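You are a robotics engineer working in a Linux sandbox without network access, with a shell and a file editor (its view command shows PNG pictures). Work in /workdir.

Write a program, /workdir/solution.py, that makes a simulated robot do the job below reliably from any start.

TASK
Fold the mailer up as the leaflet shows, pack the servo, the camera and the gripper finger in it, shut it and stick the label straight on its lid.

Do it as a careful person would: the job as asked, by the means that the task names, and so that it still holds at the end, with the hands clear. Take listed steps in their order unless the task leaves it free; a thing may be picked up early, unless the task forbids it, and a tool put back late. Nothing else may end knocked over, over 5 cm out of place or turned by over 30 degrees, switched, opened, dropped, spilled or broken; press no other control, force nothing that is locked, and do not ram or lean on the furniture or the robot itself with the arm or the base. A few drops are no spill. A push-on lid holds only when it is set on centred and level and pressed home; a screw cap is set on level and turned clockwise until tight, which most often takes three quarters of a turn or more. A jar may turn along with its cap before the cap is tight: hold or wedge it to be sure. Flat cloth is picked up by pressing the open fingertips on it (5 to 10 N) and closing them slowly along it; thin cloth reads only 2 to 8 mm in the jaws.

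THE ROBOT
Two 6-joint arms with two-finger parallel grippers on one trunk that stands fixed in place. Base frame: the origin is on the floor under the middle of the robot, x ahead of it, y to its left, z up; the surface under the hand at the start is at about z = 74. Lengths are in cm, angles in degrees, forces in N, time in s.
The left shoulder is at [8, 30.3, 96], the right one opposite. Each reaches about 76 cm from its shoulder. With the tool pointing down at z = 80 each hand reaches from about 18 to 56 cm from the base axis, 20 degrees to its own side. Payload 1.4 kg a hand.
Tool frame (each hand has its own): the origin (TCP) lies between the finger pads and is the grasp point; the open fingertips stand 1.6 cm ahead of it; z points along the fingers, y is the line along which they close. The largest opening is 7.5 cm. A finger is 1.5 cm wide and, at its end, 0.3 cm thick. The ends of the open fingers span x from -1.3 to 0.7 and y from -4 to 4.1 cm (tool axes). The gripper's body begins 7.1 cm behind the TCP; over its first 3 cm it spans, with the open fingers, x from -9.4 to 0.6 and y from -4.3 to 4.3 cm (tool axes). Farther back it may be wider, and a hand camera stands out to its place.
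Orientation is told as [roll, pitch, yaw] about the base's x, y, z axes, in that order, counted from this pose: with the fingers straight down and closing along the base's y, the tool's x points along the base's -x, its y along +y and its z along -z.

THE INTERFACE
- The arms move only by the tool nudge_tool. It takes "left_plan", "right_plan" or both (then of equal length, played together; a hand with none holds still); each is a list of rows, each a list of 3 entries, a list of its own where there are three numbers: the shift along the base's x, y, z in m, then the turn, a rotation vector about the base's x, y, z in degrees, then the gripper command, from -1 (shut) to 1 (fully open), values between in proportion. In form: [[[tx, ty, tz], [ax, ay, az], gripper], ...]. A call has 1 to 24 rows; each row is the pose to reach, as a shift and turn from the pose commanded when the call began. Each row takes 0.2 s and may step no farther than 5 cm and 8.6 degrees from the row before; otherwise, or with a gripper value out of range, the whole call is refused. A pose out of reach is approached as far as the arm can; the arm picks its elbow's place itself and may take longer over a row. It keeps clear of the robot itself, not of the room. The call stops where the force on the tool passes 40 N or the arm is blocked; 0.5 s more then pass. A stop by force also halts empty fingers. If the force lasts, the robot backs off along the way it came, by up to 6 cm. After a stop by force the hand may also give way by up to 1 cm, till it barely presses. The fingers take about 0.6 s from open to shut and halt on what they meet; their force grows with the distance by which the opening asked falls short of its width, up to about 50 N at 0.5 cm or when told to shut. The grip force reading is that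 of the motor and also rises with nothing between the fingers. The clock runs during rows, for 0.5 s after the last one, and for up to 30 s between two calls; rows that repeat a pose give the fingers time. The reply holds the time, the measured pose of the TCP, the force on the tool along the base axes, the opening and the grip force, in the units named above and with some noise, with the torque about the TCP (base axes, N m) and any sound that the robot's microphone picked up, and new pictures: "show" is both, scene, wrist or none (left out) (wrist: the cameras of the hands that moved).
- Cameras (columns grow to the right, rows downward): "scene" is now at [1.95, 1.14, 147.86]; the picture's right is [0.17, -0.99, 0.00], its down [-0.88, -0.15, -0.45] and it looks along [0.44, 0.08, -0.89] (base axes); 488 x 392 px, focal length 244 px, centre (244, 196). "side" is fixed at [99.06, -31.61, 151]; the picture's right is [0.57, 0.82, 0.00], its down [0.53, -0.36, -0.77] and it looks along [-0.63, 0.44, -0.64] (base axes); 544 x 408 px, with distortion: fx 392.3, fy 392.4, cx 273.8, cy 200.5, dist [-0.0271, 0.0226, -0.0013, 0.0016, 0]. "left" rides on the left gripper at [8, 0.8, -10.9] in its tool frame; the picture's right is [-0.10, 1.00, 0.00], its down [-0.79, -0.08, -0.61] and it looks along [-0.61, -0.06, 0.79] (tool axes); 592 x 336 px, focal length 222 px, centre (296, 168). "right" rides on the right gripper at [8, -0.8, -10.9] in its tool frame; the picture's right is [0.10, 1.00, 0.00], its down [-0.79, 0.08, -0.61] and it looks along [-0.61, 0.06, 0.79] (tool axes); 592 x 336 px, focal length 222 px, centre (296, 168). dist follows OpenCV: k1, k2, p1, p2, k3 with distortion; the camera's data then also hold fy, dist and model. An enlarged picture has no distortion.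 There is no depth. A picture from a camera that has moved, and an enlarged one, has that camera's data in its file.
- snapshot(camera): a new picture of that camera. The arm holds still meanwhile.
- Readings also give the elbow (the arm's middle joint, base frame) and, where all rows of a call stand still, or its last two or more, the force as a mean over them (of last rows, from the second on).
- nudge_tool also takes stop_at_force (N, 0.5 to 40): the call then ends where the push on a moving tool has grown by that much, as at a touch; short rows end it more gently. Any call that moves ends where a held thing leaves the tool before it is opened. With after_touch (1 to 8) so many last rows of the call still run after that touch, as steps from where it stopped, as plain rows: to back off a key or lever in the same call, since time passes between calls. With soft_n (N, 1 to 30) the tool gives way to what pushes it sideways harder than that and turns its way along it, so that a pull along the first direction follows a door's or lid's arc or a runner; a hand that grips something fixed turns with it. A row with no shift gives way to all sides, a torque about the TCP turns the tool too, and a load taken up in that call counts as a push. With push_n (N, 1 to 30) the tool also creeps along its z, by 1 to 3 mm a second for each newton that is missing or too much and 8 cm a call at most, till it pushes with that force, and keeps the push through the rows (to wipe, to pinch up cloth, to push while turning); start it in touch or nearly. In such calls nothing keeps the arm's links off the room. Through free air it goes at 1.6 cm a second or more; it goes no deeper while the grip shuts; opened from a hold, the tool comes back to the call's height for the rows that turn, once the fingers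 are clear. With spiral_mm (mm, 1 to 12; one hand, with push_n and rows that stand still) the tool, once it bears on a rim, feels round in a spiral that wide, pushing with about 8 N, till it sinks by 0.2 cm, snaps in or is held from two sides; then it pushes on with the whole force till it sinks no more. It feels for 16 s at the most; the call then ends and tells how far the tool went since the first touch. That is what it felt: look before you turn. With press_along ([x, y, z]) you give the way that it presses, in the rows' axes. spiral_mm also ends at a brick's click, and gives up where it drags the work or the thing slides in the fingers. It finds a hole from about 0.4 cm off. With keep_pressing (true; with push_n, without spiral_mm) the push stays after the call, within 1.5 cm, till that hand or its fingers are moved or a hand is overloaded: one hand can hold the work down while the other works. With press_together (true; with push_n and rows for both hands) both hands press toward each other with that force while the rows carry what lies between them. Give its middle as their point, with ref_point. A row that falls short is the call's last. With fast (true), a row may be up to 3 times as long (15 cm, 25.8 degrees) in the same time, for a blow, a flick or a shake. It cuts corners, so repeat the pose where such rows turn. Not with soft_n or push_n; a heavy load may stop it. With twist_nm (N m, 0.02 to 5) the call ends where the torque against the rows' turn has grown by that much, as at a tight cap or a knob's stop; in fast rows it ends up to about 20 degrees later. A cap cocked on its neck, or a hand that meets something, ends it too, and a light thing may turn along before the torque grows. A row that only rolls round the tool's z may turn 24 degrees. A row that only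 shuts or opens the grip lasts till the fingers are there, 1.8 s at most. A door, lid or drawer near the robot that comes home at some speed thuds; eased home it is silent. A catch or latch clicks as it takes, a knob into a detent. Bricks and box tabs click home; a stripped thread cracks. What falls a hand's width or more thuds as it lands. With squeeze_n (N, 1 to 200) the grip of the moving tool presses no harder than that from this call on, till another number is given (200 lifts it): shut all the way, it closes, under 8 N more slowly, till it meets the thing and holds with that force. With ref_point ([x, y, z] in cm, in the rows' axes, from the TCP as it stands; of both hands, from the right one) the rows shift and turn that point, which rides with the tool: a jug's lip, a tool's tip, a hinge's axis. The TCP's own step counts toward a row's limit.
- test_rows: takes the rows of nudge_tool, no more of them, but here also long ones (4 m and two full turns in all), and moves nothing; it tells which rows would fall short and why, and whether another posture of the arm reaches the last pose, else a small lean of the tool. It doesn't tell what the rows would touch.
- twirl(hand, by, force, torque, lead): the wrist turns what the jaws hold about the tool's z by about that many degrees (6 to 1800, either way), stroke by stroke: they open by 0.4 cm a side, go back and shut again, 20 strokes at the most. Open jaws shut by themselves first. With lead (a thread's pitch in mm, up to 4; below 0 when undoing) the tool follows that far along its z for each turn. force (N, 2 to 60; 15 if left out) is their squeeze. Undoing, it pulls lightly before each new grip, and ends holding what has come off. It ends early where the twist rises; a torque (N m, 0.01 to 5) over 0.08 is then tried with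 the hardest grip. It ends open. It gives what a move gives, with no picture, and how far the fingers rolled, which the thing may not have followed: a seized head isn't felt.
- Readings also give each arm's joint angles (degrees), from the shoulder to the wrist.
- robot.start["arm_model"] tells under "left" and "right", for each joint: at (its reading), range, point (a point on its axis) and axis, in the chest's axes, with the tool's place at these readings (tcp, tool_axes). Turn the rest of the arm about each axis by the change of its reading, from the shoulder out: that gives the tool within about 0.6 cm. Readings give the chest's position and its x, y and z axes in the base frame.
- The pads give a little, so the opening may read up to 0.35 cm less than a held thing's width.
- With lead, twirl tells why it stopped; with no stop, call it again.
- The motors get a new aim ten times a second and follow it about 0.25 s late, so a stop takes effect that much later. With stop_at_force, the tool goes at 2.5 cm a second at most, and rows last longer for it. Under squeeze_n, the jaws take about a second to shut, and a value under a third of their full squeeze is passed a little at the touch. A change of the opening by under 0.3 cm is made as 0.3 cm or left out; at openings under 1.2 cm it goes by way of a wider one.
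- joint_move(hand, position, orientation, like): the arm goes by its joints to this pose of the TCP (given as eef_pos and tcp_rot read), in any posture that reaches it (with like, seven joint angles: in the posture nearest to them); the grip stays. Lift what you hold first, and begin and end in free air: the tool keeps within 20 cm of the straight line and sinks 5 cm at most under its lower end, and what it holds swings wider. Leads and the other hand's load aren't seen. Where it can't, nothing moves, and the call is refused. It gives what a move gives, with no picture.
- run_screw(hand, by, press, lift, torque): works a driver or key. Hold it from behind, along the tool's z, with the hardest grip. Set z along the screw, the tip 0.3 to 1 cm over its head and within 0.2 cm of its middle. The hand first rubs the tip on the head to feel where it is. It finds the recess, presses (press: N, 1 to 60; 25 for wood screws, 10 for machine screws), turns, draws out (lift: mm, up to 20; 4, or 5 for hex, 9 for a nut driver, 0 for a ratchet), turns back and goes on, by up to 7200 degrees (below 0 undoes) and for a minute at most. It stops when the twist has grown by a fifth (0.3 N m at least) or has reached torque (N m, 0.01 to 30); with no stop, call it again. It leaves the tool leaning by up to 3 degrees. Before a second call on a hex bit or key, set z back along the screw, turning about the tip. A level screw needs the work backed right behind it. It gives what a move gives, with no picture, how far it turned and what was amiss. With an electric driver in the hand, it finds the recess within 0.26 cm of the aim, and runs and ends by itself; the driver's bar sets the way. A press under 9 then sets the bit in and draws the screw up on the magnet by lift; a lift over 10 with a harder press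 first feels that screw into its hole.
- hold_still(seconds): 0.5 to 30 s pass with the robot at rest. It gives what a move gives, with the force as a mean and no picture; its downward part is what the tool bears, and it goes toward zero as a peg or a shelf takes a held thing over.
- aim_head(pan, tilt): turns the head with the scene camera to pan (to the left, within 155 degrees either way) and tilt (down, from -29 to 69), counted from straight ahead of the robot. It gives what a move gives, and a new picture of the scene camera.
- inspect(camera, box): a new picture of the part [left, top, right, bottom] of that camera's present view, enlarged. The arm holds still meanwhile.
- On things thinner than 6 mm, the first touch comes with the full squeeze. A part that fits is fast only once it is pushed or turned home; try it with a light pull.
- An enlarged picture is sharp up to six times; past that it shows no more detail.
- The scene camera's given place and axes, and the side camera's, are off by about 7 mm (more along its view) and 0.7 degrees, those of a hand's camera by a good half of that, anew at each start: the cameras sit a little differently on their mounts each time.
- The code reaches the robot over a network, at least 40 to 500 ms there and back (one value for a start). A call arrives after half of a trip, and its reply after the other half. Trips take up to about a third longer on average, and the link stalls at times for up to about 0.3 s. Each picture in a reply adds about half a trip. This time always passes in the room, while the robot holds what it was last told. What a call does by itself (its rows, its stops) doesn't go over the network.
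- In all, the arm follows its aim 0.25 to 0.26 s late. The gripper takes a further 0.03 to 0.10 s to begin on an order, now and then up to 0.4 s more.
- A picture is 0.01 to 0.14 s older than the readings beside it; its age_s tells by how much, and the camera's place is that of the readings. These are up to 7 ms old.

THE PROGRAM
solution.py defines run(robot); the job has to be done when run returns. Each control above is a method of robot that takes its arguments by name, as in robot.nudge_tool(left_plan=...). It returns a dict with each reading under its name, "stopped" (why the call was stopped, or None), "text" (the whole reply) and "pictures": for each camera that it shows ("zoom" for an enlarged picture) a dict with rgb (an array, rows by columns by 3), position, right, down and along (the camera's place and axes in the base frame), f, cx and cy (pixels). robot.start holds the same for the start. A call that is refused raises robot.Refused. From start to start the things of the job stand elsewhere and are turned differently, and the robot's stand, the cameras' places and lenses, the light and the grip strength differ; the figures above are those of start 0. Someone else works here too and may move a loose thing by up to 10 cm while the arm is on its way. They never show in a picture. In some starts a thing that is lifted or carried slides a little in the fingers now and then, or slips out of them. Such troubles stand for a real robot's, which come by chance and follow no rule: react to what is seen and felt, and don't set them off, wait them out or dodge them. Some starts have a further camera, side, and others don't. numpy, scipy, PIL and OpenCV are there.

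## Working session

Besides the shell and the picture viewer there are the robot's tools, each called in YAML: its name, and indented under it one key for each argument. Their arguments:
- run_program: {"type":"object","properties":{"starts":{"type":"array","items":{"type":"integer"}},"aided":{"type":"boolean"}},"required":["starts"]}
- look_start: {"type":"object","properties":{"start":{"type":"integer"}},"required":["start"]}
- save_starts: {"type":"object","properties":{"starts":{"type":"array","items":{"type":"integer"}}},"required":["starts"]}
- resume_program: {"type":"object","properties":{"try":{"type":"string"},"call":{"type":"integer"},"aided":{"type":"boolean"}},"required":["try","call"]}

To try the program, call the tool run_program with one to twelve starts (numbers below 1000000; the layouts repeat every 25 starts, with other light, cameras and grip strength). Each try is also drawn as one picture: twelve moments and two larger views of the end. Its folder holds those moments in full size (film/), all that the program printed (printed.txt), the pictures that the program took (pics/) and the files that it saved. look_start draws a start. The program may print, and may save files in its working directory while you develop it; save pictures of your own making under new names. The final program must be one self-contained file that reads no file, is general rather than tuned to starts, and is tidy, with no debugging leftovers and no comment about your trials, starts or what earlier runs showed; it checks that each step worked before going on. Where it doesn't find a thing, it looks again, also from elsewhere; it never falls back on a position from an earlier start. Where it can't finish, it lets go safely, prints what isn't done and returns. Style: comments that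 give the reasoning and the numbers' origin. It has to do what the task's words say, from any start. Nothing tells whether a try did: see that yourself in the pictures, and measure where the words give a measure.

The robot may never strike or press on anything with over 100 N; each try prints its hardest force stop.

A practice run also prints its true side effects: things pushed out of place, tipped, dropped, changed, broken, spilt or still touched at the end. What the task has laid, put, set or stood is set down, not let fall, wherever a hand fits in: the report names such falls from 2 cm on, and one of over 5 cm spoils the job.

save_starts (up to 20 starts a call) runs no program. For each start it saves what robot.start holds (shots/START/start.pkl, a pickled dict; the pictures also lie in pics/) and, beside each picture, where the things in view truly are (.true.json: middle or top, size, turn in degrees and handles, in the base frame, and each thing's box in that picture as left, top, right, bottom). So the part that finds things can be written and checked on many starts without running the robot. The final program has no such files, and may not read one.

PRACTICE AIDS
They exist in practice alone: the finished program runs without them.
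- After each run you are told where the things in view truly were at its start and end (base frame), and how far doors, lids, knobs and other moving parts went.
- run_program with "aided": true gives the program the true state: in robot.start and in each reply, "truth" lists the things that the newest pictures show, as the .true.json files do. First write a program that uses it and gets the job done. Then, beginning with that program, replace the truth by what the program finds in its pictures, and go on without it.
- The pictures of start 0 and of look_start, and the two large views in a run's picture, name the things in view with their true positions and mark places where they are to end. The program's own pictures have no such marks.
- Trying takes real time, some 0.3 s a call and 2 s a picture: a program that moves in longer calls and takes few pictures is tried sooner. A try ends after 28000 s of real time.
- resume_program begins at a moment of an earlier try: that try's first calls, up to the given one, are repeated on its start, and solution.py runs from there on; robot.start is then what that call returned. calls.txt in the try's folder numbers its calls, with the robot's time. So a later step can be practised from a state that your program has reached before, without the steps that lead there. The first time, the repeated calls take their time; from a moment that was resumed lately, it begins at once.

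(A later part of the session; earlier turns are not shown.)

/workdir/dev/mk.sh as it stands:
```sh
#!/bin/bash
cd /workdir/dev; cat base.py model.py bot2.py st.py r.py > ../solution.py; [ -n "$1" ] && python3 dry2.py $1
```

View /workdir/start0/pics/000_scene.png

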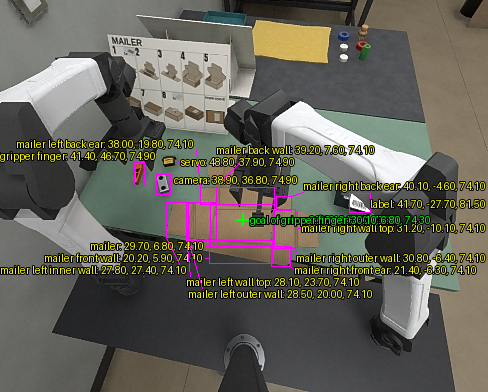

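```bash
cd /workdir/src; ls; wc -l p*.py; cat mk.sh; cat p5*.py
```

```text
collect.py
ctx.sh
dry.py
dry_all.sh
ed.py
extra.py
extra_seat.txt
fake.py
harness.py
last.sh
mk.sh
off.py
p0.py
p1.py
p2.py
p3.py
p4.py
p5.py
p6.py
q.py
t1.py
t2.py
t3.py
t4.py
t5.py
t6.py
t7.py
   132 p0.py
   251 p1.py
   458 p2.py
   238 p3.py
   254 p4.py
   478 p5.py
   315 p6.py
  2126 total
#!/bin/bash
# usage: mk.sh "dev_run arguments"  (no argument: the plain program)
cd /workdir/src; cat p0.py p1.py p2.py p3.py p4.py p5.py p6.py > ../solution.py
if [ $# -gt 0 ]; then cat harness.py >> ../solution.py; [ -f extra.py ] && cat extra.py >> ../solution.py; echo "def run(robot): dev_run(robot,$1)" >> ../solution.py; fi
python3 -c "import ast;ast.parse(open('/workdir/solution.py').read())"


# ---------------------------------------------------------------- folding

# A crease springs back to a little over half of the angle that it was bent by, and takes
# 2 to 4 N at a panel's edge. The pushes below are these forces along the panel's arc.
PALM = vec(0.6, 0, -7.1)    # where the gripper's body meets the root of the fingers
GENTLY = dict(step=0.5, swing=4, ramp=1.5)


def each(part, value):
    return {f'{h} {part}': value for h in HANDS}


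def prying(crease, radius, along, across, room=1.8):
    """Four moves that lift a flat panel to 42 degrees, as waypoints for side_of_finger.

    No finger gets under flat card. So one corner of its tip presses on the card's edge, with the force `along`.
    The finger then rocks onto its other corner, whereby friction lifts the edge by 0.4 cm, and twists
    that corner under it. From there on it is a wedge, against a crease that takes the force `across`.
    """
    def raised_by(angle):
        bend = across * min(1, angle / 15)
        push = along * cos(angle) + bend * sin(angle), bend * cos(angle) - along * sin(angle)
        return crease + (radius - 0.1) * cos(angle), (radius + 0.2) * sin(angle), push, 22, 12

    edge = crease + radius
    return ([(edge + room, 1.2, (0, 0), -2, -10), (edge + room, 0, (0, -3), -2, -10),
             (edge + 0.3, 0, (2, -3), -2, -10), (edge, 0, (along, -3), -2, -10)],
            [(edge, 0, (along, -3), 22, -10), (edge, 0, (along, -3), 22, -10), (edge - 0.1, 0, (along, -3), 22, 12)],
            [raised_by(angle) for angle in range(0, 22, 3)], [raised_by(angle) for angle in range(24, 43, 3)])


class Folder(Dragger):
    """Folds the blank into an open box."""

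    hold = {}    # the hand that holds the half-folded box, with its aim

    def pinch(self, hand, goal, least=0.1):
        """Shuts the fingers and checks that there is card between them; card reads 0.2."""
        self.go(**{hand: goal}, hold=2)
        self.check_grip(hand, least)

    def check_grip(self, hand, least=0.1):
        if self.arms.gap(hand) < least:
            raise Failed(f'the {hand} hand has no card between its fingers')

    def check_bent(self, least, *names):
        for name in names:
            if self.folds[name] < least:
                raise Failed(f'the {name} stands at only {self.folds[name]:.0f} degrees')

    def check_follows(self, *hands, most=2.2):
        for hand in hands:
            if norm(self.arms.miss(hand)) > most:
                raise Failed(f'the {hand} hand is held up')

    def bears(self, hand):
        """Whether the hand meets half the push that it is to give; if not, it has slipped off."""
        push = self.arms.aim[hand].push
        return -self.arms.force(hand) @ push > 0.5 * push @ push

    def against(self, hand, path, holder, share=0.8, **how):
        """The other hand holds the mailer, and leans against a share of the push, or its soft arm would give way."""
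        leaning = [holder.but(push=holder.push - share * a.push * [1, 1, 0]) for a in path]
        self.go(**{hand: path, OTHER[hand]: leaning}, **how)

    def stretch(self, hand, u, v, easy):
        """By how much a hand must lean at a point farther than `easy` from its shoulder: a stretched arm follows badly."""
        return np.clip(2.2 * (norm(self.from_shoulder(hand, apply(self.M, [SIDE[hand] * u, v, 0]))) - easy), 0, 20)

    def holder(self, hand, u, v, z=CARD, push=0, out=30):
        """Shut fingertips on the flat card, at u to this hand's side."""
        return self.at([SIDE[hand] * u, v, z], lean(hand, out, self.stretch(hand, u, v, 42 + out / 6)), 0, [0, 0, -push])

    def side_of_finger(self, hand, v, u, z, push=(0, 0), near=None, twist=0, gap=3, out=16):
        """The outer finger's pad at u to this hand's side, pushing (inward, upward).

        The lean outward keeps the other finger off the card. With a twist, the pad's nearer corner leads.
        """
        s = SIDE[hand]
        near = self.stretch(hand, 14, v, 42) if near is None else near
        R = turn(Z, -s * twist) @ lean(hand, out, near)
        return self.at([s * u, v, z + 0.6 * abs(sin(near))], R, gap, [-s * push[0], 0, push[1]],
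                       vec(0, s * np.sign(R[0, 1]) * gap / 2, 1.6))

    def bend_inner_walls(self):
        """Squeezes the blank between its two ends, so that they rise, and bends them to 40 degrees.

        While both ends are held, at 21 degrees, the blank is set on its place.
        """
        def edge(h, *waypoint):
            return self.side_of_finger(h, 0, *waypoint)

        def lift(move):
            *first, last = prying(17, 6.6, 7, 3)
            for waypoints in first:
                move(waypoints, **GENTLY)
            if move is squeeze:
                self.M = self.work
                move(waypoints[-1:], step=1, swing=2)
            move(last, **GENTLY)
            move([(22.5, 4.4, (2, 0), 22, 12), (25.4, 4)], step=1)

        def alone(waypoints, **how):
            self.against(hand, [edge(hand, *w) for w in waypoints], self.holder(other, 4, 0, push=press), **how)

        squeeze = partial(self.both, edge)
        loose = each('inner', (0, 60))
        self.approach(lambda: {h: [edge(h, 25.4, 12), edge(h, 25.4, 3)] for h in HANDS}, loose, step=4.5)
        if max(self.folds[name] for name in loose) < 8:
            lift(squeeze)
            self.folds.update(each('inner', 18))
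            self.look(loose)
        # Squeezed in a row, one wall bends more than the other: so each is finished while the blank is held.
        for hand, other in OTHER.items():
            name = f'{hand} inner'
            press = 15 if self.folds[name] < 9 else 9
            self.go(**{hand: [edge(hand, 25.4, 10), edge(hand, 25.4, 10), edge(hand, 25.4, 1.5)],
                       other: [edge(other, 22, 11), self.holder(other, 4, 0, 9), self.holder(other, 4, 0, 1.5)]}, step=4.5)
            self.go(**{other: [self.holder(other, 4, 0, push=2), self.holder(other, 4, 0, push=press)]}, step=0.6, ramp=3)
            if self.folds[name] < 9:
                lift(alone)
            alone([(25.4, 0.4), (23.6, 0.5, (1.5, 0)), (22.6, 2.4, (2.5, 0.5)), (20.6, 3.8, (3, 0.5)),
                   (18.6, 4.4, (3, 0)), (17.4, 4.5, (3, 0))], step=1, hold=1)
            alone([(20.5, 4.4, (1.5, 0)), (23, 4), (25, 5)], step=1.5)
            self.folds[name] = 40
            self.go(**{hand: edge(hand, 25, 10), other: [self.holder(other, 4, 0), self.holder(other, 4, 0, 10)]}, ramp=5)
        self.look(loose)
        self.check_bent(26, *loose)

    def front_edge(self, reach, z, push=(0, 0), out=0, twist=0, gap=3):
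        """Like side_of_finger, for the right hand's nearer finger before the front wall, beside its notch."""
        R = turn(Z, twist) @ turn(V, out) @ lean('right', 0, 7 + 3 * gap, 90)
        return self.at([2.4, -reach, z + 0.6 * abs(sin(out))], R, gap, [0, *push], vec(0, -np.sign(R[1, 1]) * gap / 2, 1.6))

    def lift_front_wall(self):
        """The left hand presses the floor down while the right one pries the front wall up."""
        def holder(z=CARD, push=0):
            return self.holder('left', 2.5, 3, z, push, out=35)

        def against(waypoints, **how):
            self.against('right', [self.front_edge(*w) for w in waypoints], holder(push=17), 0.6, **how)

        for along in (7.5, 9, 8, None):
            self.approach(lambda: dict(left=holder(10), right=self.front_edge(13.5, 12)), {'front': (0, 90)})
            if self.folds['front'] > 7:
                return
            if along:
                self.go(left=holder(1.5), right=[self.front_edge(14.2, z) for z in (8, 1.2)])
                self.go(left=[holder(push=2), holder(push=17)], step=0.5, ramp=3)
                for waypoints in prying(6.15, 6.65, along, 4, 1.3):
                    against(waypoints, **GENTLY)
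                against([(11.6, 4.4, (2, 0), 22, 12), (14.2, 3.8, (0, 0), 10)], step=1, ramp=3)
                self.go(left=holder(), ramp=5)
        raise Failed('the front wall does not lift')

    def raise_front_wall(self):
        """The left hand presses the floor down; the right one gets under the front wall and bends it far over."""
        def holder(z=CARD, push=0):
            return self.holder('left', 2.5 + 0.25 * far, 3, z, push)

        def behind(angle, push):
            normal = vec(0, sin(angle), cos(angle))
            point = vec(np.interp(angle, [60, 110], [2.2, 4.5]), -6.15 - 5.6 * cos(angle), 0.14 + 5.6 * sin(angle))
            R = lean('right', np.interp(angle, [60, 110], [0, 25]), np.interp(angle, [60, 150], [7, 3]), 90)
            return self.at(point - 0.45 * normal, R, 0, push * normal)

        def against(path, **how):
            self.against('right', path, holder(push=16), 0.7, **how)

        edge = partial(self.front_edge, gap=0)
        loose, far = {'front': (0, 90)}, max(0, self.M[0, 3] - 40)
        if self.folds['front'] < 60:
            self.go(left=holder(1.5), right=[edge(14, 8), edge(14, 1.5)])
            self.go(left=[holder(push=2), holder(push=16)], right=edge(13.7, 0, (0, -1)), step=0.5, ramp=3)
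            against([edge(13, 0, (3, -1)), edge(12.7, 0.9, (5, 0.5)), edge(11.7, 2.5, (4.5, 1.5)),
                     edge(10.4, 3.8, (4, 1.5))], step=0.7)
            against([behind(a, np.interp(a, [65, 135, 150], [3.3, 4.5, 9])) for a in (65, 90, 115, 135, 148)],
                    step=1.2, hold=2)
            against([behind(a, f) for a, f in ((135, 3), (110, 1.5), (85, 0), (65, 0))], step=2)
            self.folds['front'] = 78
        self.go(right=self.at([9, -10, 12], lean('right', 20, 5, 90), 0), left=[holder(), holder(10)], ramp=5)
        self.look(loose)
        self.check_bent(60, 'front')
        self.folds['front'] = 78

    def clamp(self, hand, gap, push=(0, 0, 0)):
        """Astride the front wall, which leans outward by 11 degrees."""
        point = vec(SIDE[hand] * 6, -6.15 - 5.3 * sin(11), 0.14 + 5.3 * cos(11))
        return self.at(point, lean(hand, 22, 11, 90), gap, push, TCP)

    def take_front_wall(self, hand, meanwhile=dict):
        """Grips the front wall, and by it moves the mailer to where the hands reach all of it."""
        self.approach(lambda: {hand: self.clamp(hand, 4.5).but(back=7), **meanwhile()})
        self.go(**{hand: self.clamp(hand, 4.5)})
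        self.pinch(hand, self.clamp(hand, 0))
        self.M = self.fold_place
        self.go(**{hand: self.clamp(hand, 0)}, **meanwhile(), step=1.2, swing=2, hold=1)
        self.go(**{hand: self.clamp(hand, 0, -13 * Z)}, ramp=3, trim=0.6)

    def leave_front_wall(self, hand):
        self.go(**{hand: self.clamp(hand, 0)}, ramp=4)
        self.go(**{hand: self.clamp(hand, 2.5)}, hold=1)
        self.go(**{hand: self.clamp(hand, 2.5).but(back=7)})

    def centre_blank(self, loose=None):
        """Looks at the half-folded mailer, and brings it back if it has been moved."""
        self.look(loose)
        if max(np.divide(apart(self.M, self.fold_place), (2.5, 6))) > 1:
            self.park()
            hand = 'left' if self.M[1, 3] > 0 else 'right'
            self.take_front_wall(hand)
            self.leave_front_wall(hand)
            self.look(loose)

    def fold_front_ear(self, hand):
        """The other hand holds the front wall while this one swings its ear round against it."""
        other, s = OTHER[hand], SIDE[hand]

        def behind(angle, push=0, off=0.9):
            wall = self.M @ about(vec(0, -6.15, 0.14), U, 11)
            along, normal = vec(s * cos(angle), sin(angle), 0), vec(-s * sin(angle), cos(angle), 0)
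            R = lean(hand, np.interp(angle, [0, 90, 170], [32, 30, 20]), np.interp(angle, [0, 90, 160], [0, -5, -10]),
                     np.interp(angle, [60, 140], [90, 0]))
            return aim(wall, vec(s * 9.49, -6.15, 3.6) + 4 * along - off * normal, R, 0, push * normal)

        def against(path, **how):
            self.against(hand, path, self.clamp(other, 0, -13 * Z), **how)

        self.take_front_wall(other, lambda: {hand: behind(-3, off=2.2).but(back=10)})
        self.look()
        against([behind(-3, off=2.2).but(back=7), behind(-3, off=2.2)])
        against([behind(a, np.interp(a, [-3, 12, 170], [0, 2, 2.5])) for a in range(0, 169, 12)], step=1.5, hold=2)
        self.check_follows(hand)
        against([behind(a, f) for a, f in ((165, 2), (150, 1.5), (135, 1), (120, 0.6), (105, 0), (90, 0))], step=2)
        self.folds[f'{hand} front ear'] = 92
        self.go(**{hand: [behind(90, off=1.4), behind(90, off=1.4).but(back=9)], other: self.clamp(other, 0)}, ramp=4)
        self.leave_front_wall(other)

    def fold_back_ear(self, hand):
        """Lifts a back ear by friction, then gets under it and lays it over on the back wall."""
        other, name = OTHER[hand], f'{hand} back ear'

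        def holder(z=CARD, push=0):
            return self.holder(other, 2.5, 5, z, push, out=18)

        def shut(u, z, push=(0, 0), out=13):
            return edge(u, z, push, gap=0, out=out)

        def behind(angle, push):
            return shut(9.49 + 4.3 * cos(angle) + 0.5 * sin(angle), 0.14 + 4.3 * sin(angle) - 0.5 * cos(angle),
                        (push * sin(angle), push * cos(angle)), np.interp(angle, [45, 110], [13, 20]))

        def against(path, **how):
            self.against(hand, path, holder(push=press), **how)

        edge = partial(self.side_of_finger, hand, 9)
        loose, press = {name: (0, 110)}, 15
        self.centre_blank()
        self.both(lambda h: self.at([SIDE[h] * 16, -2, 14], lean(h, 12, 0, 20), 2), [()], step=4.5, swing=8)
        self.approach(lambda: {hand: edge(17.5, 11), other: self.holder(other, 9, 5, 12, out=18)}, loose)
        if self.folds[name] < 70:
            self.go(**{hand: [edge(16.8, 8), edge(16.8, 1.2)], other: [holder(10), holder(1.5)]})
            self.go(**{other: [holder(push=2), holder(push=press)]}, step=0.5, ramp=3)
            for along in (6, 8, 7) if self.folds[name] < 12 else ():
                for waypoints in prying(9.49, 5.55, along, 2):
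                    against([edge(*w) for w in waypoints], **GENTLY)
                lifted = self.bears(hand)
                against([edge(14.3, 4, (1, 0), 22, 12), edge(17, 3.3)], step=1, ramp=3)
                if lifted:
                    break
            press = 9
            against([shut(16.7, 3), shut(16.5, 0.2)], step=1.5, ramp=3)
            against([shut(15, 0.3, (1.5, 0)), shut(14.4, 1.3, (2, 0.3)), shut(13.3, 2.4, (1.8, 0.5)),
                     shut(11.8, 3.6, (1.8, 0.4))], step=0.7)
            against([behind(a, 2 + (a - 90) / 160) for a in (90, 110, 130, 150, 162, 172)], step=1, hold=2)
            against([behind(a, f) for a, f in ((160, 2), (140, 1.3), (120, 0.7), (100, 0), (80, 0))], step=2)
            self.folds[name] = 90
            self.go(**{hand: [shut(13, 11), shut(20, 12)],
                       other: [holder(), holder(10), self.holder(other, 12, 3, 12, out=18)]}, ramp=5)
            self.look(loose)
        self.check_bent(70, name)

    def back_ear(self, hand, wall, attitude, gap, push=0):
        """Astride a back ear, with the back wall at the angle `wall`; at attitude 90 along the wall's normal."""
        frame = self.M @ about(vec(0, 6.15, 0.14), U, wall)
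        return aim(frame, [SIDE[hand] * 9.45, 10.3, 3.95], lean(hand, 0, attitude - 90), gap, tip=TCP).but(push=-push * Z)

    def raise_back_wall(self):
        """Raises the back wall by its ears, the right hand halfway and the left one fully; the left holds on."""
        def take(hand, wall, attitude):
            self.go(**{hand: self.back_ear(hand, wall, attitude, 3.5)})
            self.pinch(hand, self.back_ear(hand, wall, attitude, 0))

        def hover(hand, wall, attitude):
            return self.back_ear(hand, wall, attitude + 8, 3.5).but(back=5)

        def aside(hand):
            return self.at([SIDE[hand] * 19, -3, 14], lean(hand, 15, 15), 3.5)

        self.both(aside, [()], step=4)
        self.centre_blank({'back': (0, 70)})
        self.both(aside, [()], step=4)
        if self.folds['back'] < 25:
            start, half = self.folds['back'], 42
            attitude = 90 + min(14, self.stretch('right', 9.45, 9.5, 45))
            self.approach(lambda: dict(right=hover('right', start, attitude)))
            take('right', start, attitude)
            self.go(right=[self.back_ear('right', *a, 0, 4) for a in np.linspace((start, attitude), (half, 89), 6)[1:]], step=1.5)
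            self.folds['back'] = half
            self.go(left=hover('left', half, 49))
            take('left', half, 49)
            self.go(right=self.back_ear('right', half, 89, 3), left=self.back_ear('left', half, 49, 0, 4), hold=1)
            self.go(right=[self.back_ear('right', half, 70, 3.5).but(back=6), aside('right')])
        else:
            half = self.folds['back']
            self.go(left=hover('left', half, 49))
            take('left', half, 49)
        self.go(left=[self.back_ear('left', a, 49, 0, 5) for a in np.linspace(half, 92, 6)[1:]], step=1.5)
        hold = self.back_ear('left', 92, 49, 0, 12)
        # Only an upright back wall keeps the side wall from leaning in and turning the ears with it.
        for _ in range(4):
            self.go(left=hold, ramp=3)
            self.check_grip('left')
            self.folds['back'] = 90
            self.look({'back': (66, 108)})
            if abs(self.folds['back'] - 89) < 2.5:
                break
            back = self.M @ about(vec(0, 6.15, 0.14), U, 90 - self.folds['back']) @ inv(self.M)
            hold = Aim(back @ hold.T, 0, hold.push, TCP)
        self.hold = dict(left=hold)

    def raise_side_wall(self, hand):
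        """Pulls an outer wall up by its inner wall; let go, it rests at about 40 degrees."""
        s = SIDE[hand]

        def inner(wall, slope, gap, push=0, beyond=0):
            radius = 3.9 + beyond
            R = lean(hand, 90 - slope)
            R = turn(R[:, 1] * np.sign(R[0, 1]), 30) @ R
            point = s * (9.83 + 7.4 * cos(wall) + radius * cos(slope)), -1.5, 0.15 + 7.4 * sin(wall) + radius * sin(slope)
            return self.at(point, R, gap, [-s * push * sin(wall), 0, push * cos(wall)])

        # The lower finger comes down 2 cm beyond the inner wall's edge, and then goes under it.
        outward = s * self.M[:3, 0]
        self.approach(lambda: {hand: inner(0, 65, 5, beyond=7).but(2.5 * outward)}, {f'{hand} wall': (0, 50)})
        if self.folds[f'{hand} wall'] < 22:
            self.go(**{hand: [inner(0, 60, 5).but(3 * outward), inner(0, 58, 5, beyond=-0.8)]}, step=2)
            self.pinch(hand, inner(0, 62, 0, beyond=-0.5))
            self.go(**{hand: [inner(w, a, 0, 2.5, -0.5) for w, a in ((20, 70), (45, 82), (62, 92), (76, 100))]},
                    step=1.5)
            self.go(**{hand: inner(79, 106, 0, 3.5, -0.5)}, hold=2, trim=1)
            self.check_grip(hand)
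            self.go(**{hand: inner(48, 85, 0)}, step=1.5)
            self.go(**{hand: inner(48, 85, 3)})
            self.folds.update({f'{hand} wall': 38, f'{hand} inner': 39})
        self.go(**{hand: inner(48, 85, 3, beyond=5)})

    def roll_inner_wall(self, hand):
        """One finger pushes the outer wall up while the other rolls the inner wall over the ears."""
        s = SIDE[hand]

        def tips(inside, outside, push=(0, 0), v=2.8, near=45):
            span, middle = np.subtract(outside, inside), np.add(outside, inside) / 2
            R = lean(hand, -heading(span))
            R = turn(R[:, 1] * np.sign(R[0, 1]), near) @ R
            return self.at([s * middle[0], v, middle[1]], R, min(7.5, norm(span)), [-s * push[0], 0, push[1]])

        def rolled(angle, outside, push):
            return tips((9.5 + 4.3 * cos(angle) + 0.2 * sin(angle), 6.9 + 4.3 * sin(angle) - 0.2 * cos(angle)),
                        outside, push)

        self.go(**{hand: [tips((19.5, 16), (22, 15.5), v=1, near=35), tips((19.5, 8), (22, 7.3))]})
        self.go(**{hand: [tips((15.8, 7.8), (20.5, 5), (0.5, 0)), tips((12.7, 8.4), (17.6, 4.6), (1, 0.5)),
                          tips((10.8, 9.3), (15.9, 5.7), (1.5, 0.7))]}, step=1.5)
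        self.folds.update({f'{hand} wall': 80, f'{hand} inner': 60})
        self.go(**{hand: tips((9, 9.4), (14.2, 5.7), (2, -0.5))}, step=1.5)
        self.go(**{hand: tips((6.8, 9.2), (11.6, 5.4), (2.5, -1))}, step=1.5)
        for waypoint in ((160, (10.4, 4.6), (3, -2)), (180, (10, 4.2), (3, -3)), (200, (10, 3.8), (3, -3)),
                         (220, (10, 3.3), (3, -3)), (240, (10, 3), (2.5, -4)), (255, (10, 2.8), (2, -4))):
            self.go(**{hand: rolled(*waypoint)}, step=1, hold=1)
            self.check_follows(hand)
        self.folds.update({f'{hand} wall': 90, f'{hand} rim': 90, f'{hand} inner': 90})

    def seat_inner_wall(self, hand):
        """The palm presses the wall's top down, with the fingers shut on it, till the tabs click home."""
        s = SIDE[hand]

        def palm(z, gap, push, near=54):
            return self.at([s * 9.5, -3.2, z], lean(hand, 0, near), gap, [-s, 0, -push], PALM)

        def move(waypoints, squeeze, **how):
            with suppress(Stopped):
                self.go(**{hand: [palm(*w) for w in waypoints]}, ramp=3, options=dict(squeeze_n=squeeze), **how)

        self.arms.heard = ''
        self.go(**{hand: palm(7.3, 1.7, 10, 52)}, step=0.5, hold=1)
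        # The squeeze levers the ears down, but its friction holds the card up; so squeeze and press take turns.
        # At the click the wall's top is still some degrees high, so one more round follows.
        for _ in range(10):
            clicked = 'click' in self.arms.heard
            move([(7.3, 0, 21, near) for near in (54, 49, 59, 54)], 13, swing=3)
            if self.arms.gap(hand) > 1.4 or clicked:
                move([(7.2, 1.25, 22), (7.2, 1.25, 29)], 13, hold=3)
            else:
                # The tabs stand on the floor: unloaded, they slide over their slots, and a light squeeze keeps them there.
                move([(7.3, 0, 8)], 16, hold=2)
                move([(7.2, 0, 29)], 5, hold=3)
            if clicked:
                break
        self.go(**{hand: palm(7.5, 2.5, 0)}, ramp=5, options=dict(squeeze_n=200))
        if 'click' not in self.arms.heard:
            raise Failed(f'the {hand} wall\'s tabs did not click home')
        self.folds.update({'front': 90, f'{hand} front ear': 90, f'{hand} back ear': 90})

    def fold_side(self, hand):
        """Folds a side wall, with new attempts if need be, while the other hand keeps its hold."""
        for _ in range(3):
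            try:
                self.go(**self.hold, ramp=4)
                self.check_grip(OTHER[hand])
                self.raise_side_wall(hand)
                self.roll_inner_wall(hand)
                return self.seat_inner_wall(hand)
            except Failed as trouble:
                print(f'Trouble with the {hand} wall: {trouble}.')
                # The wall springs open, and would wedge between fingers that are not wide apart.
                now = Aim(self.arms.true(hand), 7.5)
                self.go(**{hand: now}, **self.hold, hold=3, ramp=6, options=dict(squeeze_n=200))
                self.go(**{hand: [now.but(up * Z + SIDE[hand] * out * self.M[:3, 0]) for out, up in ((1, 4), (3, 8), (7, 11))]})
                self.look({f'{hand} wall': (0, 90), f'{hand} inner': (30, 120)})
        raise Failed(f'the {hand} wall is not locked')

    def side_wall(self, hand, gap, push=0, z=4.5, v=-1):
        return self.at([SIDE[hand] * 9.5, v, z], lean(hand, 0, 25), gap, [0, 0, -push], TCP)

    def change_holder(self):
        """The right hand takes over holding the box, by the wall that it has just locked."""
        self.go(right=self.side_wall('right', 2.5))
        self.pinch('right', self.side_wall('right', 0), 0.6)
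        self.go(right=self.side_wall('right', 0, 10), left=self.hold['left'].but(push=(0, 0, 0)), ramp=4)
        self.hold = dict(right=self.arms.aim['right'])
        self.go(left=self.arms.aim['left'].but(gap=2.5), hold=1)
        self.go(left=[self.arms.aim['left'].but(shift=6.5 * Z), self.at([-20, -3, 14], lean('left', 15, 25), 3.5)])

    def hold_right_wall(self):
        if not self.arms.aim['right'].push.any():
            self.approach(lambda: dict(right=self.side_wall('right', 3.5, z=11, v=-4)))
            self.go(right=self.side_wall('right', 3.5))
            self.pinch('right', self.side_wall('right', 0), 0.6)
            self.hold = dict(right=self.side_wall('right', 0, 10))

    def box_place(self):
        """The lid is shut best a little farther from the robot than the walls are folded."""
        return flat(44, np.clip(self.M[1, 3], -1, 2), -90)

    def slide_box(self):
        """Both hands, astride the side walls, slide the box to its place."""
        self.go(left=self.side_wall('left', 2.5), right=self.side_wall('right', 0), ramp=4)
        self.pinch('left', self.side_wall('left', 0), 0.6)
        self.check_grip('right', 0.6)
        self.M = self.box_place()
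        self.both(self.side_wall, [(0,)], step=1.2, swing=2)
        self.both(self.side_wall, [(0,)], trim=0.8, hold=1)
        self.both(self.side_wall, [(3,)], hold=1)
        self.both(self.side_wall, [(3, 0, 12, -4.5)])

    def centre_box(self):
        """Looks at the open box, and slides it back if it has been moved."""
        self.park()
        self.look()
        if max(np.divide(apart(self.M, self.box_place()), (3, 6))) > 1:
            self.approach(lambda: {h: self.side_wall(h, 3.5, z=12, v=-4.5) for h in HANDS}, step=4.5, swing=8)
            self.both(self.side_wall, [(3.5,)])
            self.slide_box()
            self.park()
            self.look()
```

```bash
cd /workdir/src; cat p0.py p1.py
```

```text
"""Folds a mailer, packs three spares in it, shuts it and labels its lid.

Lengths are in cm, angles in degrees and forces in N. Most poses are given in the mailer's
frame: u to its right, v to its back (toward the lid), z up from the table.
"""
import copy
import itertools
from contextlib import suppress
from functools import partial

import cv2
import numpy as np
from scipy.ndimage import map_coordinates
from scipy.optimize import least_squares
from scipy.spatial.distance import cdist
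from scipy.spatial.transform import Rotation

HANDS = ('left', 'right')
SIDE = {'left': -1, 'right': 1}
OTHER = {'left': 'right', 'right': 'left'}
U, V, Z = np.eye(3)
TABLE = 74.0


class Failed(Exception):
    """A step did not work."""


class Stopped(Failed):
    """The robot ended a move early: it was blocked or overloaded."""


class Dropped(Failed):
    """What a hand carried has left its fingers."""


# ---------------------------------------------------------------- geometry

def vec(*values):
    return np.array(values, float)


def norm(v):
    return float(np.linalg.norm(v))


def unit(v):
    return np.asarray(v, float) / norm(v)


def sin(angle):
    return np.sin(np.radians(angle))


def cos(angle):
    return np.cos(np.radians(angle))


def heading(v):
    return float(np.degrees(np.arctan2(v[1], v[0])))


def wrap(angle, period=360):
    return (angle + period / 2) % period - period / 2


def from_rotvec(v):
    return cv2.Rodrigues(np.radians(np.asarray(v, float)))[0]


def rotvec(R):
    return np.degrees(Rotation.from_matrix(R).as_rotvec())


def turn(axis, angle):
    return from_rotvec(unit(axis) * angle)


def pose(p, R=np.eye(3)):
    T = np.eye(4)
    T[:3, :3], T[:3, 3] = R, p
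    return T


def flat(x, y, yaw, z=TABLE):
    return pose([x, y, z], turn(Z, yaw))


def place(T):
    """x, y and yaw of a frame that lies flat."""
    return vec(T[0, 3], T[1, 3], heading(T[:, 0]))


def inv(T):
    return pose(-T[:3, :3].T @ T[:3, 3], T[:3, :3].T)


def apply(T, p):
    return np.asarray(p, float) @ T[:3, :3].T + T[:3, 3]


def about(point, axis, angle):
    R = turn(axis, angle)
    return pose(point - R @ point, R)


def apart(A, B):
    """The distance and the angle between two poses."""
    return norm(A[:3, 3] - B[:3, 3]), norm(rotvec(A[:3, :3] @ B[:3, :3].T))


def between(A, B, share):
    return pose(A[:3, 3] + share * (B[:3, 3] - A[:3, 3]),
                from_rotvec(share * rotvec(B[:3, :3] @ A[:3, :3].T)) @ A[:3, :3])


def tool(z, x):
    """The tool's axes, given the way that the fingers point and the camera's side."""
    z = unit(z)
    x = unit(x - z * (x @ z))
    return np.c_[x, np.cross(z, x), z]


def lean(hand, out=0, near=0, roll=0):
    """Fingers down, the wrist leaning outward by `out` and toward the robot by `near`.

    At roll 0 the hand's camera is on the robot's side and the jaws close along u;
    at roll 90 the camera is on the outer side and they close along v.
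    """
    s = SIDE[hand]
    return turn(U, near) @ turn(V, s * out) @ turn(Z, s * roll) @ tool(-Z, -V)


# ---------------------------------------------------------------- arms

TIP = vec(0, 0, 1.6)    # between the fingertips, in the tool's frame
TCP = vec(0, 0, 0)
# The joints are springs with friction: their stiffness (N m/rad) and how far they trail
# a command (degrees), from how the readings follow the commands.
STIFFNESS = vec(80, 80, 80, 10, 10, 10)
TRAIL = vec(0.21, 0.65, 0.42, 0.3, 0.38, 0.36)
JOINTS = [0, 1, 3, 4, 5, 6]    # the third reading belongs to no joint
# Each joint keeps this far from its ends, and the elbow from being stretched straight.
RESERVE = np.array([(4, -4), (4, -4), (20, -4), (4, -4), (4, -4), (4, -4)])
MOST_LAG = 7.6    # the robot takes an arm for blocked when a large joint lags by 10 degrees


class Chain:
    """One arm's kinematics, from robot.start['arm_model']."""

    def __init__(self, model, chest):
        self.at = np.array(model['at'])[JOINTS]
        self.range = np.array(model['range'])[JOINTS]
        self.point = np.array(model['point'])[JOINTS] + chest
        self.axis = np.array([unit(model['axis'][i]) for i in JOINTS])
        u, _, vt = np.linalg.svd(np.array(model['tool_axes']).T)
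        self.tool = pose(np.array(model['tcp']) + chest, u @ vt)

    def bent(self, offset, base):
        """The same arm with `offset` added to its joints' readings and its foot moved by `base`."""
        chain = copy.copy(self)
        chain.at, chain.tool = self.at - offset, base @ self.tool
        chain.point, chain.axis = apply(base, self.point), self.axis @ base[:3, :3].T
        return chain

    def links(self, q):
        """The tool's pose, and a point on each joint's axis with its direction."""
        T = np.eye(4)
        points, axes = np.empty((6, 3)), np.empty((6, 3))
        for i in range(6):
            points[i], axes[i] = apply(T, self.point[i]), T[:3, :3] @ self.axis[i]
            R = from_rotvec(self.axis[i] * (q[i] - self.at[i]))
            T = T @ pose(self.point[i] - R @ self.point[i], R)
        return T @ self.tool, points, axes

    def forward(self, q):
        return self.links(q)[0]

    def solve(self, T, q, rounds=40, tip=TCP, lever=15):
        """Damped least squares from q on, with a turn counted as the shift that it gives at `lever`.

        Also tells whether T is reached, to 1 mm.
        """
        low, high = (self.range + RESERVE).T
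        q = np.clip(q, low, high)
        for _ in range(rounds):
            now, points, axes = self.links(q)
            swing = cv2.Rodrigues(T[:3, :3] @ now[:3, :3].T)[0].ravel()
            error = np.r_[apply(T, tip) - apply(now, tip), lever * swing]
            J = np.c_[np.cross(axes, apply(now, tip) - points), lever * axes].T
            for _ in range(3):
                step = np.degrees(np.linalg.solve(J.T @ J + 0.5 * np.eye(6), J.T @ error))
                stuck = (q <= low) & (step < 0) | (q >= high) & (step > 0)
                if not stuck.any():
                    break
                J[:, stuck] = 0
            q = np.clip(q + step * 25 / max(25, np.abs(step).max()), low, high)
            if np.abs(step).max() < 0.02:
                break
        return q, norm(error) < 0.1

    def nearest(self, T, q, tip):
        """Joint angles for T; at the end of its reach the tool leans about `tip` as little as it must."""
        q, reached = self.solve(T, q, tip=tip)
        if not reached:
            q = self.solve(T, q, tip=tip, lever=1.5)[0]
            off, angle = apart(self.forward(q) @ pose(tip), T @ pose(tip))
            if off > 0.3 or angle > 22:
                raise Failed('a pose is out of reach')
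        return q


class Aim:
    """Where a tool is truly to be, its opening, and the push that it is to give at `tip`."""

    def __init__(self, T, gap, push=(0, 0, 0), tip=TIP):
        self.T, self.gap, self.push, self.tip = T, gap, np.array(push, float), tip

    def but(self, shift=(0, 0, 0), back=0, gap=None, push=None):
        """The same aim, shifted in the base frame or drawn back along the fingers."""
        return Aim(pose(shift - back * self.T[:3, 2]) @ self.T, self.gap if gap is None else gap,
                   self.push if push is None else push, self.tip)


def aim(frame, point, R, gap, push=(0, 0, 0), tip=TIP):
    """The aim that puts the tool's point `tip` at `point`, all given in `frame`."""
    return Aim(frame @ pose(np.array(point, float) - R @ tip, R), gap, frame[:3, :3] @ push, tip)


class Arms:
    """Turns true poses and pushes into rows for nudge_tool."""

    def __init__(self, robot):
        self.robot, self.reply = robot, robot.start
        chest = np.array(robot.start['chest position'])
        self.model = {h: Chain(robot.start['arm_model'][h], chest) for h in HANDS}
        self.chain = dict(self.model)                   # the arms as they truly are
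        self.trail = {h: np.zeros(6) for h in HANDS}    # -1 to 1: the way each joint last went
        self.bias = {h: np.zeros(3) for h in HANDS}
        self.sent = {h: self.read(h) for h in HANDS}    # the poses last commanded
        self.aim = {h: Aim(self.true(h), self.gap(h)) for h in HANDS}
        self.heard = ''

    def call(self, name, **arguments):
        reply = getattr(self.robot, name)(**arguments)
        if 'left_eef_pos' in reply:
            self.reply = reply
        self.heard += ''.join(t for t in reply['text'].split('\n') if t.startswith('heard'))
        return reply

    def gap(self, hand):
        return self.reply[hand + '_finger_gap']

    def force(self, hand):
        return np.array(self.reply[hand + '_ft_force'])

    def angles(self, hand):
        return np.array(self.reply[hand + '_joint angles'])[JOINTS]

    def read(self, hand):
        R = Rotation.from_euler('xyz', self.reply[hand + '_tcp_rot'], degrees=True).as_matrix()
        return pose(self.reply[hand + '_eef_pos'], R @ np.diag([-1, 1, -1]))

    def correction(self, hand):
        """Takes a pose that rides on the hand from where it is read to where it truly is."""
        q = self.angles(hand)
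        return self.chain[hand].forward(q) @ inv(self.model[hand].forward(q))

    def true(self, hand):
        return self.correction(hand) @ self.read(hand)

    def miss(self, hand):
        """By how much the working point of the tool is off its aim."""
        wanted = self.aim[hand]
        return apply(self.true(hand), wanted.tip) - apply(wanted.T, wanted.tip)

    def restart(self, *hands):
        """A stop leaves the command up to 1.5 cm from where the hand is read; joint_move sets it there."""
        for hand in hands:
            self.sent[hand] = self.read(hand)
            with suppress(self.robot.Refused):
                self.call('joint_move', hand=hand, position=list(self.reply[hand + '_eef_pos']),
                          orientation=list(self.reply[hand + '_tcp_rot']), like=list(self.reply[hand + '_joint angles']))
            self.aim[hand] = Aim(self.true(hand), self.aim[hand].gap)

    def command(self, hand, wanted, q0, trail):
        """The pose to ask for: ahead of the aim by what the push and the friction take."""
        chain = self.chain[hand]
        q = chain.nearest(pose(self.bias[hand]) @ wanted.T, q0, wanted.tip)
        now, points, axes = chain.links(q)
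        torque = np.cross(axes, apply(now, wanted.tip) - points) @ wanted.push / 100
        lag = np.degrees(torque / STIFFNESS)
        lag *= MOST_LAG / max(MOST_LAG, *np.abs(lag[:3]))
        trail = np.clip(trail + (q - q0) / 0.25, -1, 1)
        return self.model[hand].forward(np.clip(q + lag + TRAIL * trail, *(chain.range + RESERVE / 2).T)), q, trail

    def plan(self, paths, step, swing, ramp):
        """Rows (command, aim, trail) by hand; the hands pass their waypoints together."""
        last, trail = dict(self.aim), dict(self.trail)
        q = {h: self.chain[h].solve(last[h].T, self.angles(h), tip=last[h].tip, lever=1.5)[0] for h in paths}
        rows = {h: [] for h in paths}
        for i in range(max(map(len, paths.values()))):
            goals = {h: path[min(i, len(path) - 1)] for h, path in paths.items()}
            count = 1
            for h, goal in goals.items():
                way = max(np.divide(apart(goal.T, last[h].T), (step, swing)))
                load = norm(goal.push - last[h].push) / ramp
                count = max(count, int(np.ceil(max(load, way + load * (0.3 if way > 1 else 1)) - 1e-6)))
            for h, goal in goals.items():
                for share in np.arange(1, count + 1) / count:
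                    mid = Aim(between(last[h].T, goal.T, share), goal.gap,
                              last[h].push + share * (goal.push - last[h].push), goal.tip)
                    asked, q[h], trail[h] = self.command(h, mid, q[h], trail[h])
                    rows[h].append((asked, mid, trail[h]))
                last[h] = goal
        return rows

    def shorten(self, rows):
        """Halves the rows that pass nudge_tool's limits of 5 cm and 8.6 degrees."""
        i = 0
        while i < len(next(iter(rows.values()))):
            before = {h: r[i - 1][0] if i else self.sent[h] for h, r in rows.items()}
            if any(max(np.divide(apart(r[i][0], before[h]), (4.8, 8.4))) > 1 for h, r in rows.items()):
                for h, r in rows.items():
                    r.insert(i, (between(before[h], r[i][0], 0.5),) + r[i][1:])
            else:
                i += 1

    def row(self, hand, asked, gap):
        sent = self.sent[hand]
        return [((asked[:3, 3] - sent[:3, 3]) / 100).tolist(),
                rotvec(asked[:3, :3] @ sent[:3, :3].T).tolist(), float(np.clip(gap / 3.75 - 1, -1, 1))]

    def go(self, step=3.0, swing=7.0, ramp=2.0, hold=0, trim=0, carrying=False, options=None, **paths):
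        """Moves the hands through their aims.

        step, swing and ramp bound the shift, the turn and the change of push from row to row;
        `hold` more rows stand still at the end; `trim` is the share of the present miss
        that is made up for on top of the last call's share.
        """
        paths = {h: p if isinstance(p, list) else [p] for h, p in paths.items()}
        for h in paths:
            self.bias[h] = np.clip(self.bias[h] - trim * self.miss(h), -1.5, 1.5) if trim else np.zeros(3)
        rows = self.plan(paths, step, swing, ramp)
        rows = {h: r + [r[-1]] * hold for h, r in rows.items()}
        for _ in range(40):
            self.shorten(rows)
            plans = {h + '_plan': [self.row(h, asked, mid.gap) for asked, mid, _ in r[:24]]
                     for h, r in rows.items()}
            reply = self.call('nudge_tool', **plans, **(options or {}))
            stop = reply['stopped'] or ('out of reach' if 'out of reach' in reply['text'] else '')
            if 'held thing left' in stop and not carrying:
                # Card that slides from between the fingers ends a call too: go on from that row.
                rows = {h: r[int(stop.split('row ')[1].split()[0]) - 1:] for h, r in rows.items()}
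                count = len(next(iter(rows.values())))
                for h in HANDS:
                    rows.setdefault(h, [(self.sent[h], self.aim[h], self.trail[h])] * count)
                self.restart(*HANDS)
                continue
            if stop:
                self.restart(*(rows if 'out of reach' in stop else HANDS))
                raise (Dropped if 'held thing left' in stop else Stopped)(f'a move ended early: {stop}')
            for h, r in rows.items():
                self.sent[h], self.aim[h], self.trail[h] = r[:24][-1]
            for h in rows:
                # So far from its command a hand bears 12 N or more, unless the robot has backed it off.
                if apart(self.sent[h], self.read(h))[0] > 7 and norm(self.force(h)) < 6:
                    self.restart(h)
                    raise Stopped(f'the {h} hand was overloaded')
            rows = {h: r[24:] for h, r in rows.items()}
            if not any(rows.values()):
                return reply
        raise Failed('a move was stopped again and again')

    def by_joints(self, hand, goal, like=None):
        """Waypoints that turn all joints evenly, which passes the wrist's straight pose well."""
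        chain = self.chain[hand]
        q0 = chain.solve(self.aim[hand].T, self.angles(hand))[0]
        q1 = chain.nearest(goal.T, q0 if like is None else like, goal.tip)
        count = int(np.abs(q1 - q0).max() / 6) + 1
        return [Aim(chain.forward(q0 + (q1 - q0) * i / count), goal.gap, tip=goal.tip)
                for i in range(1, count)] + [goal]
```

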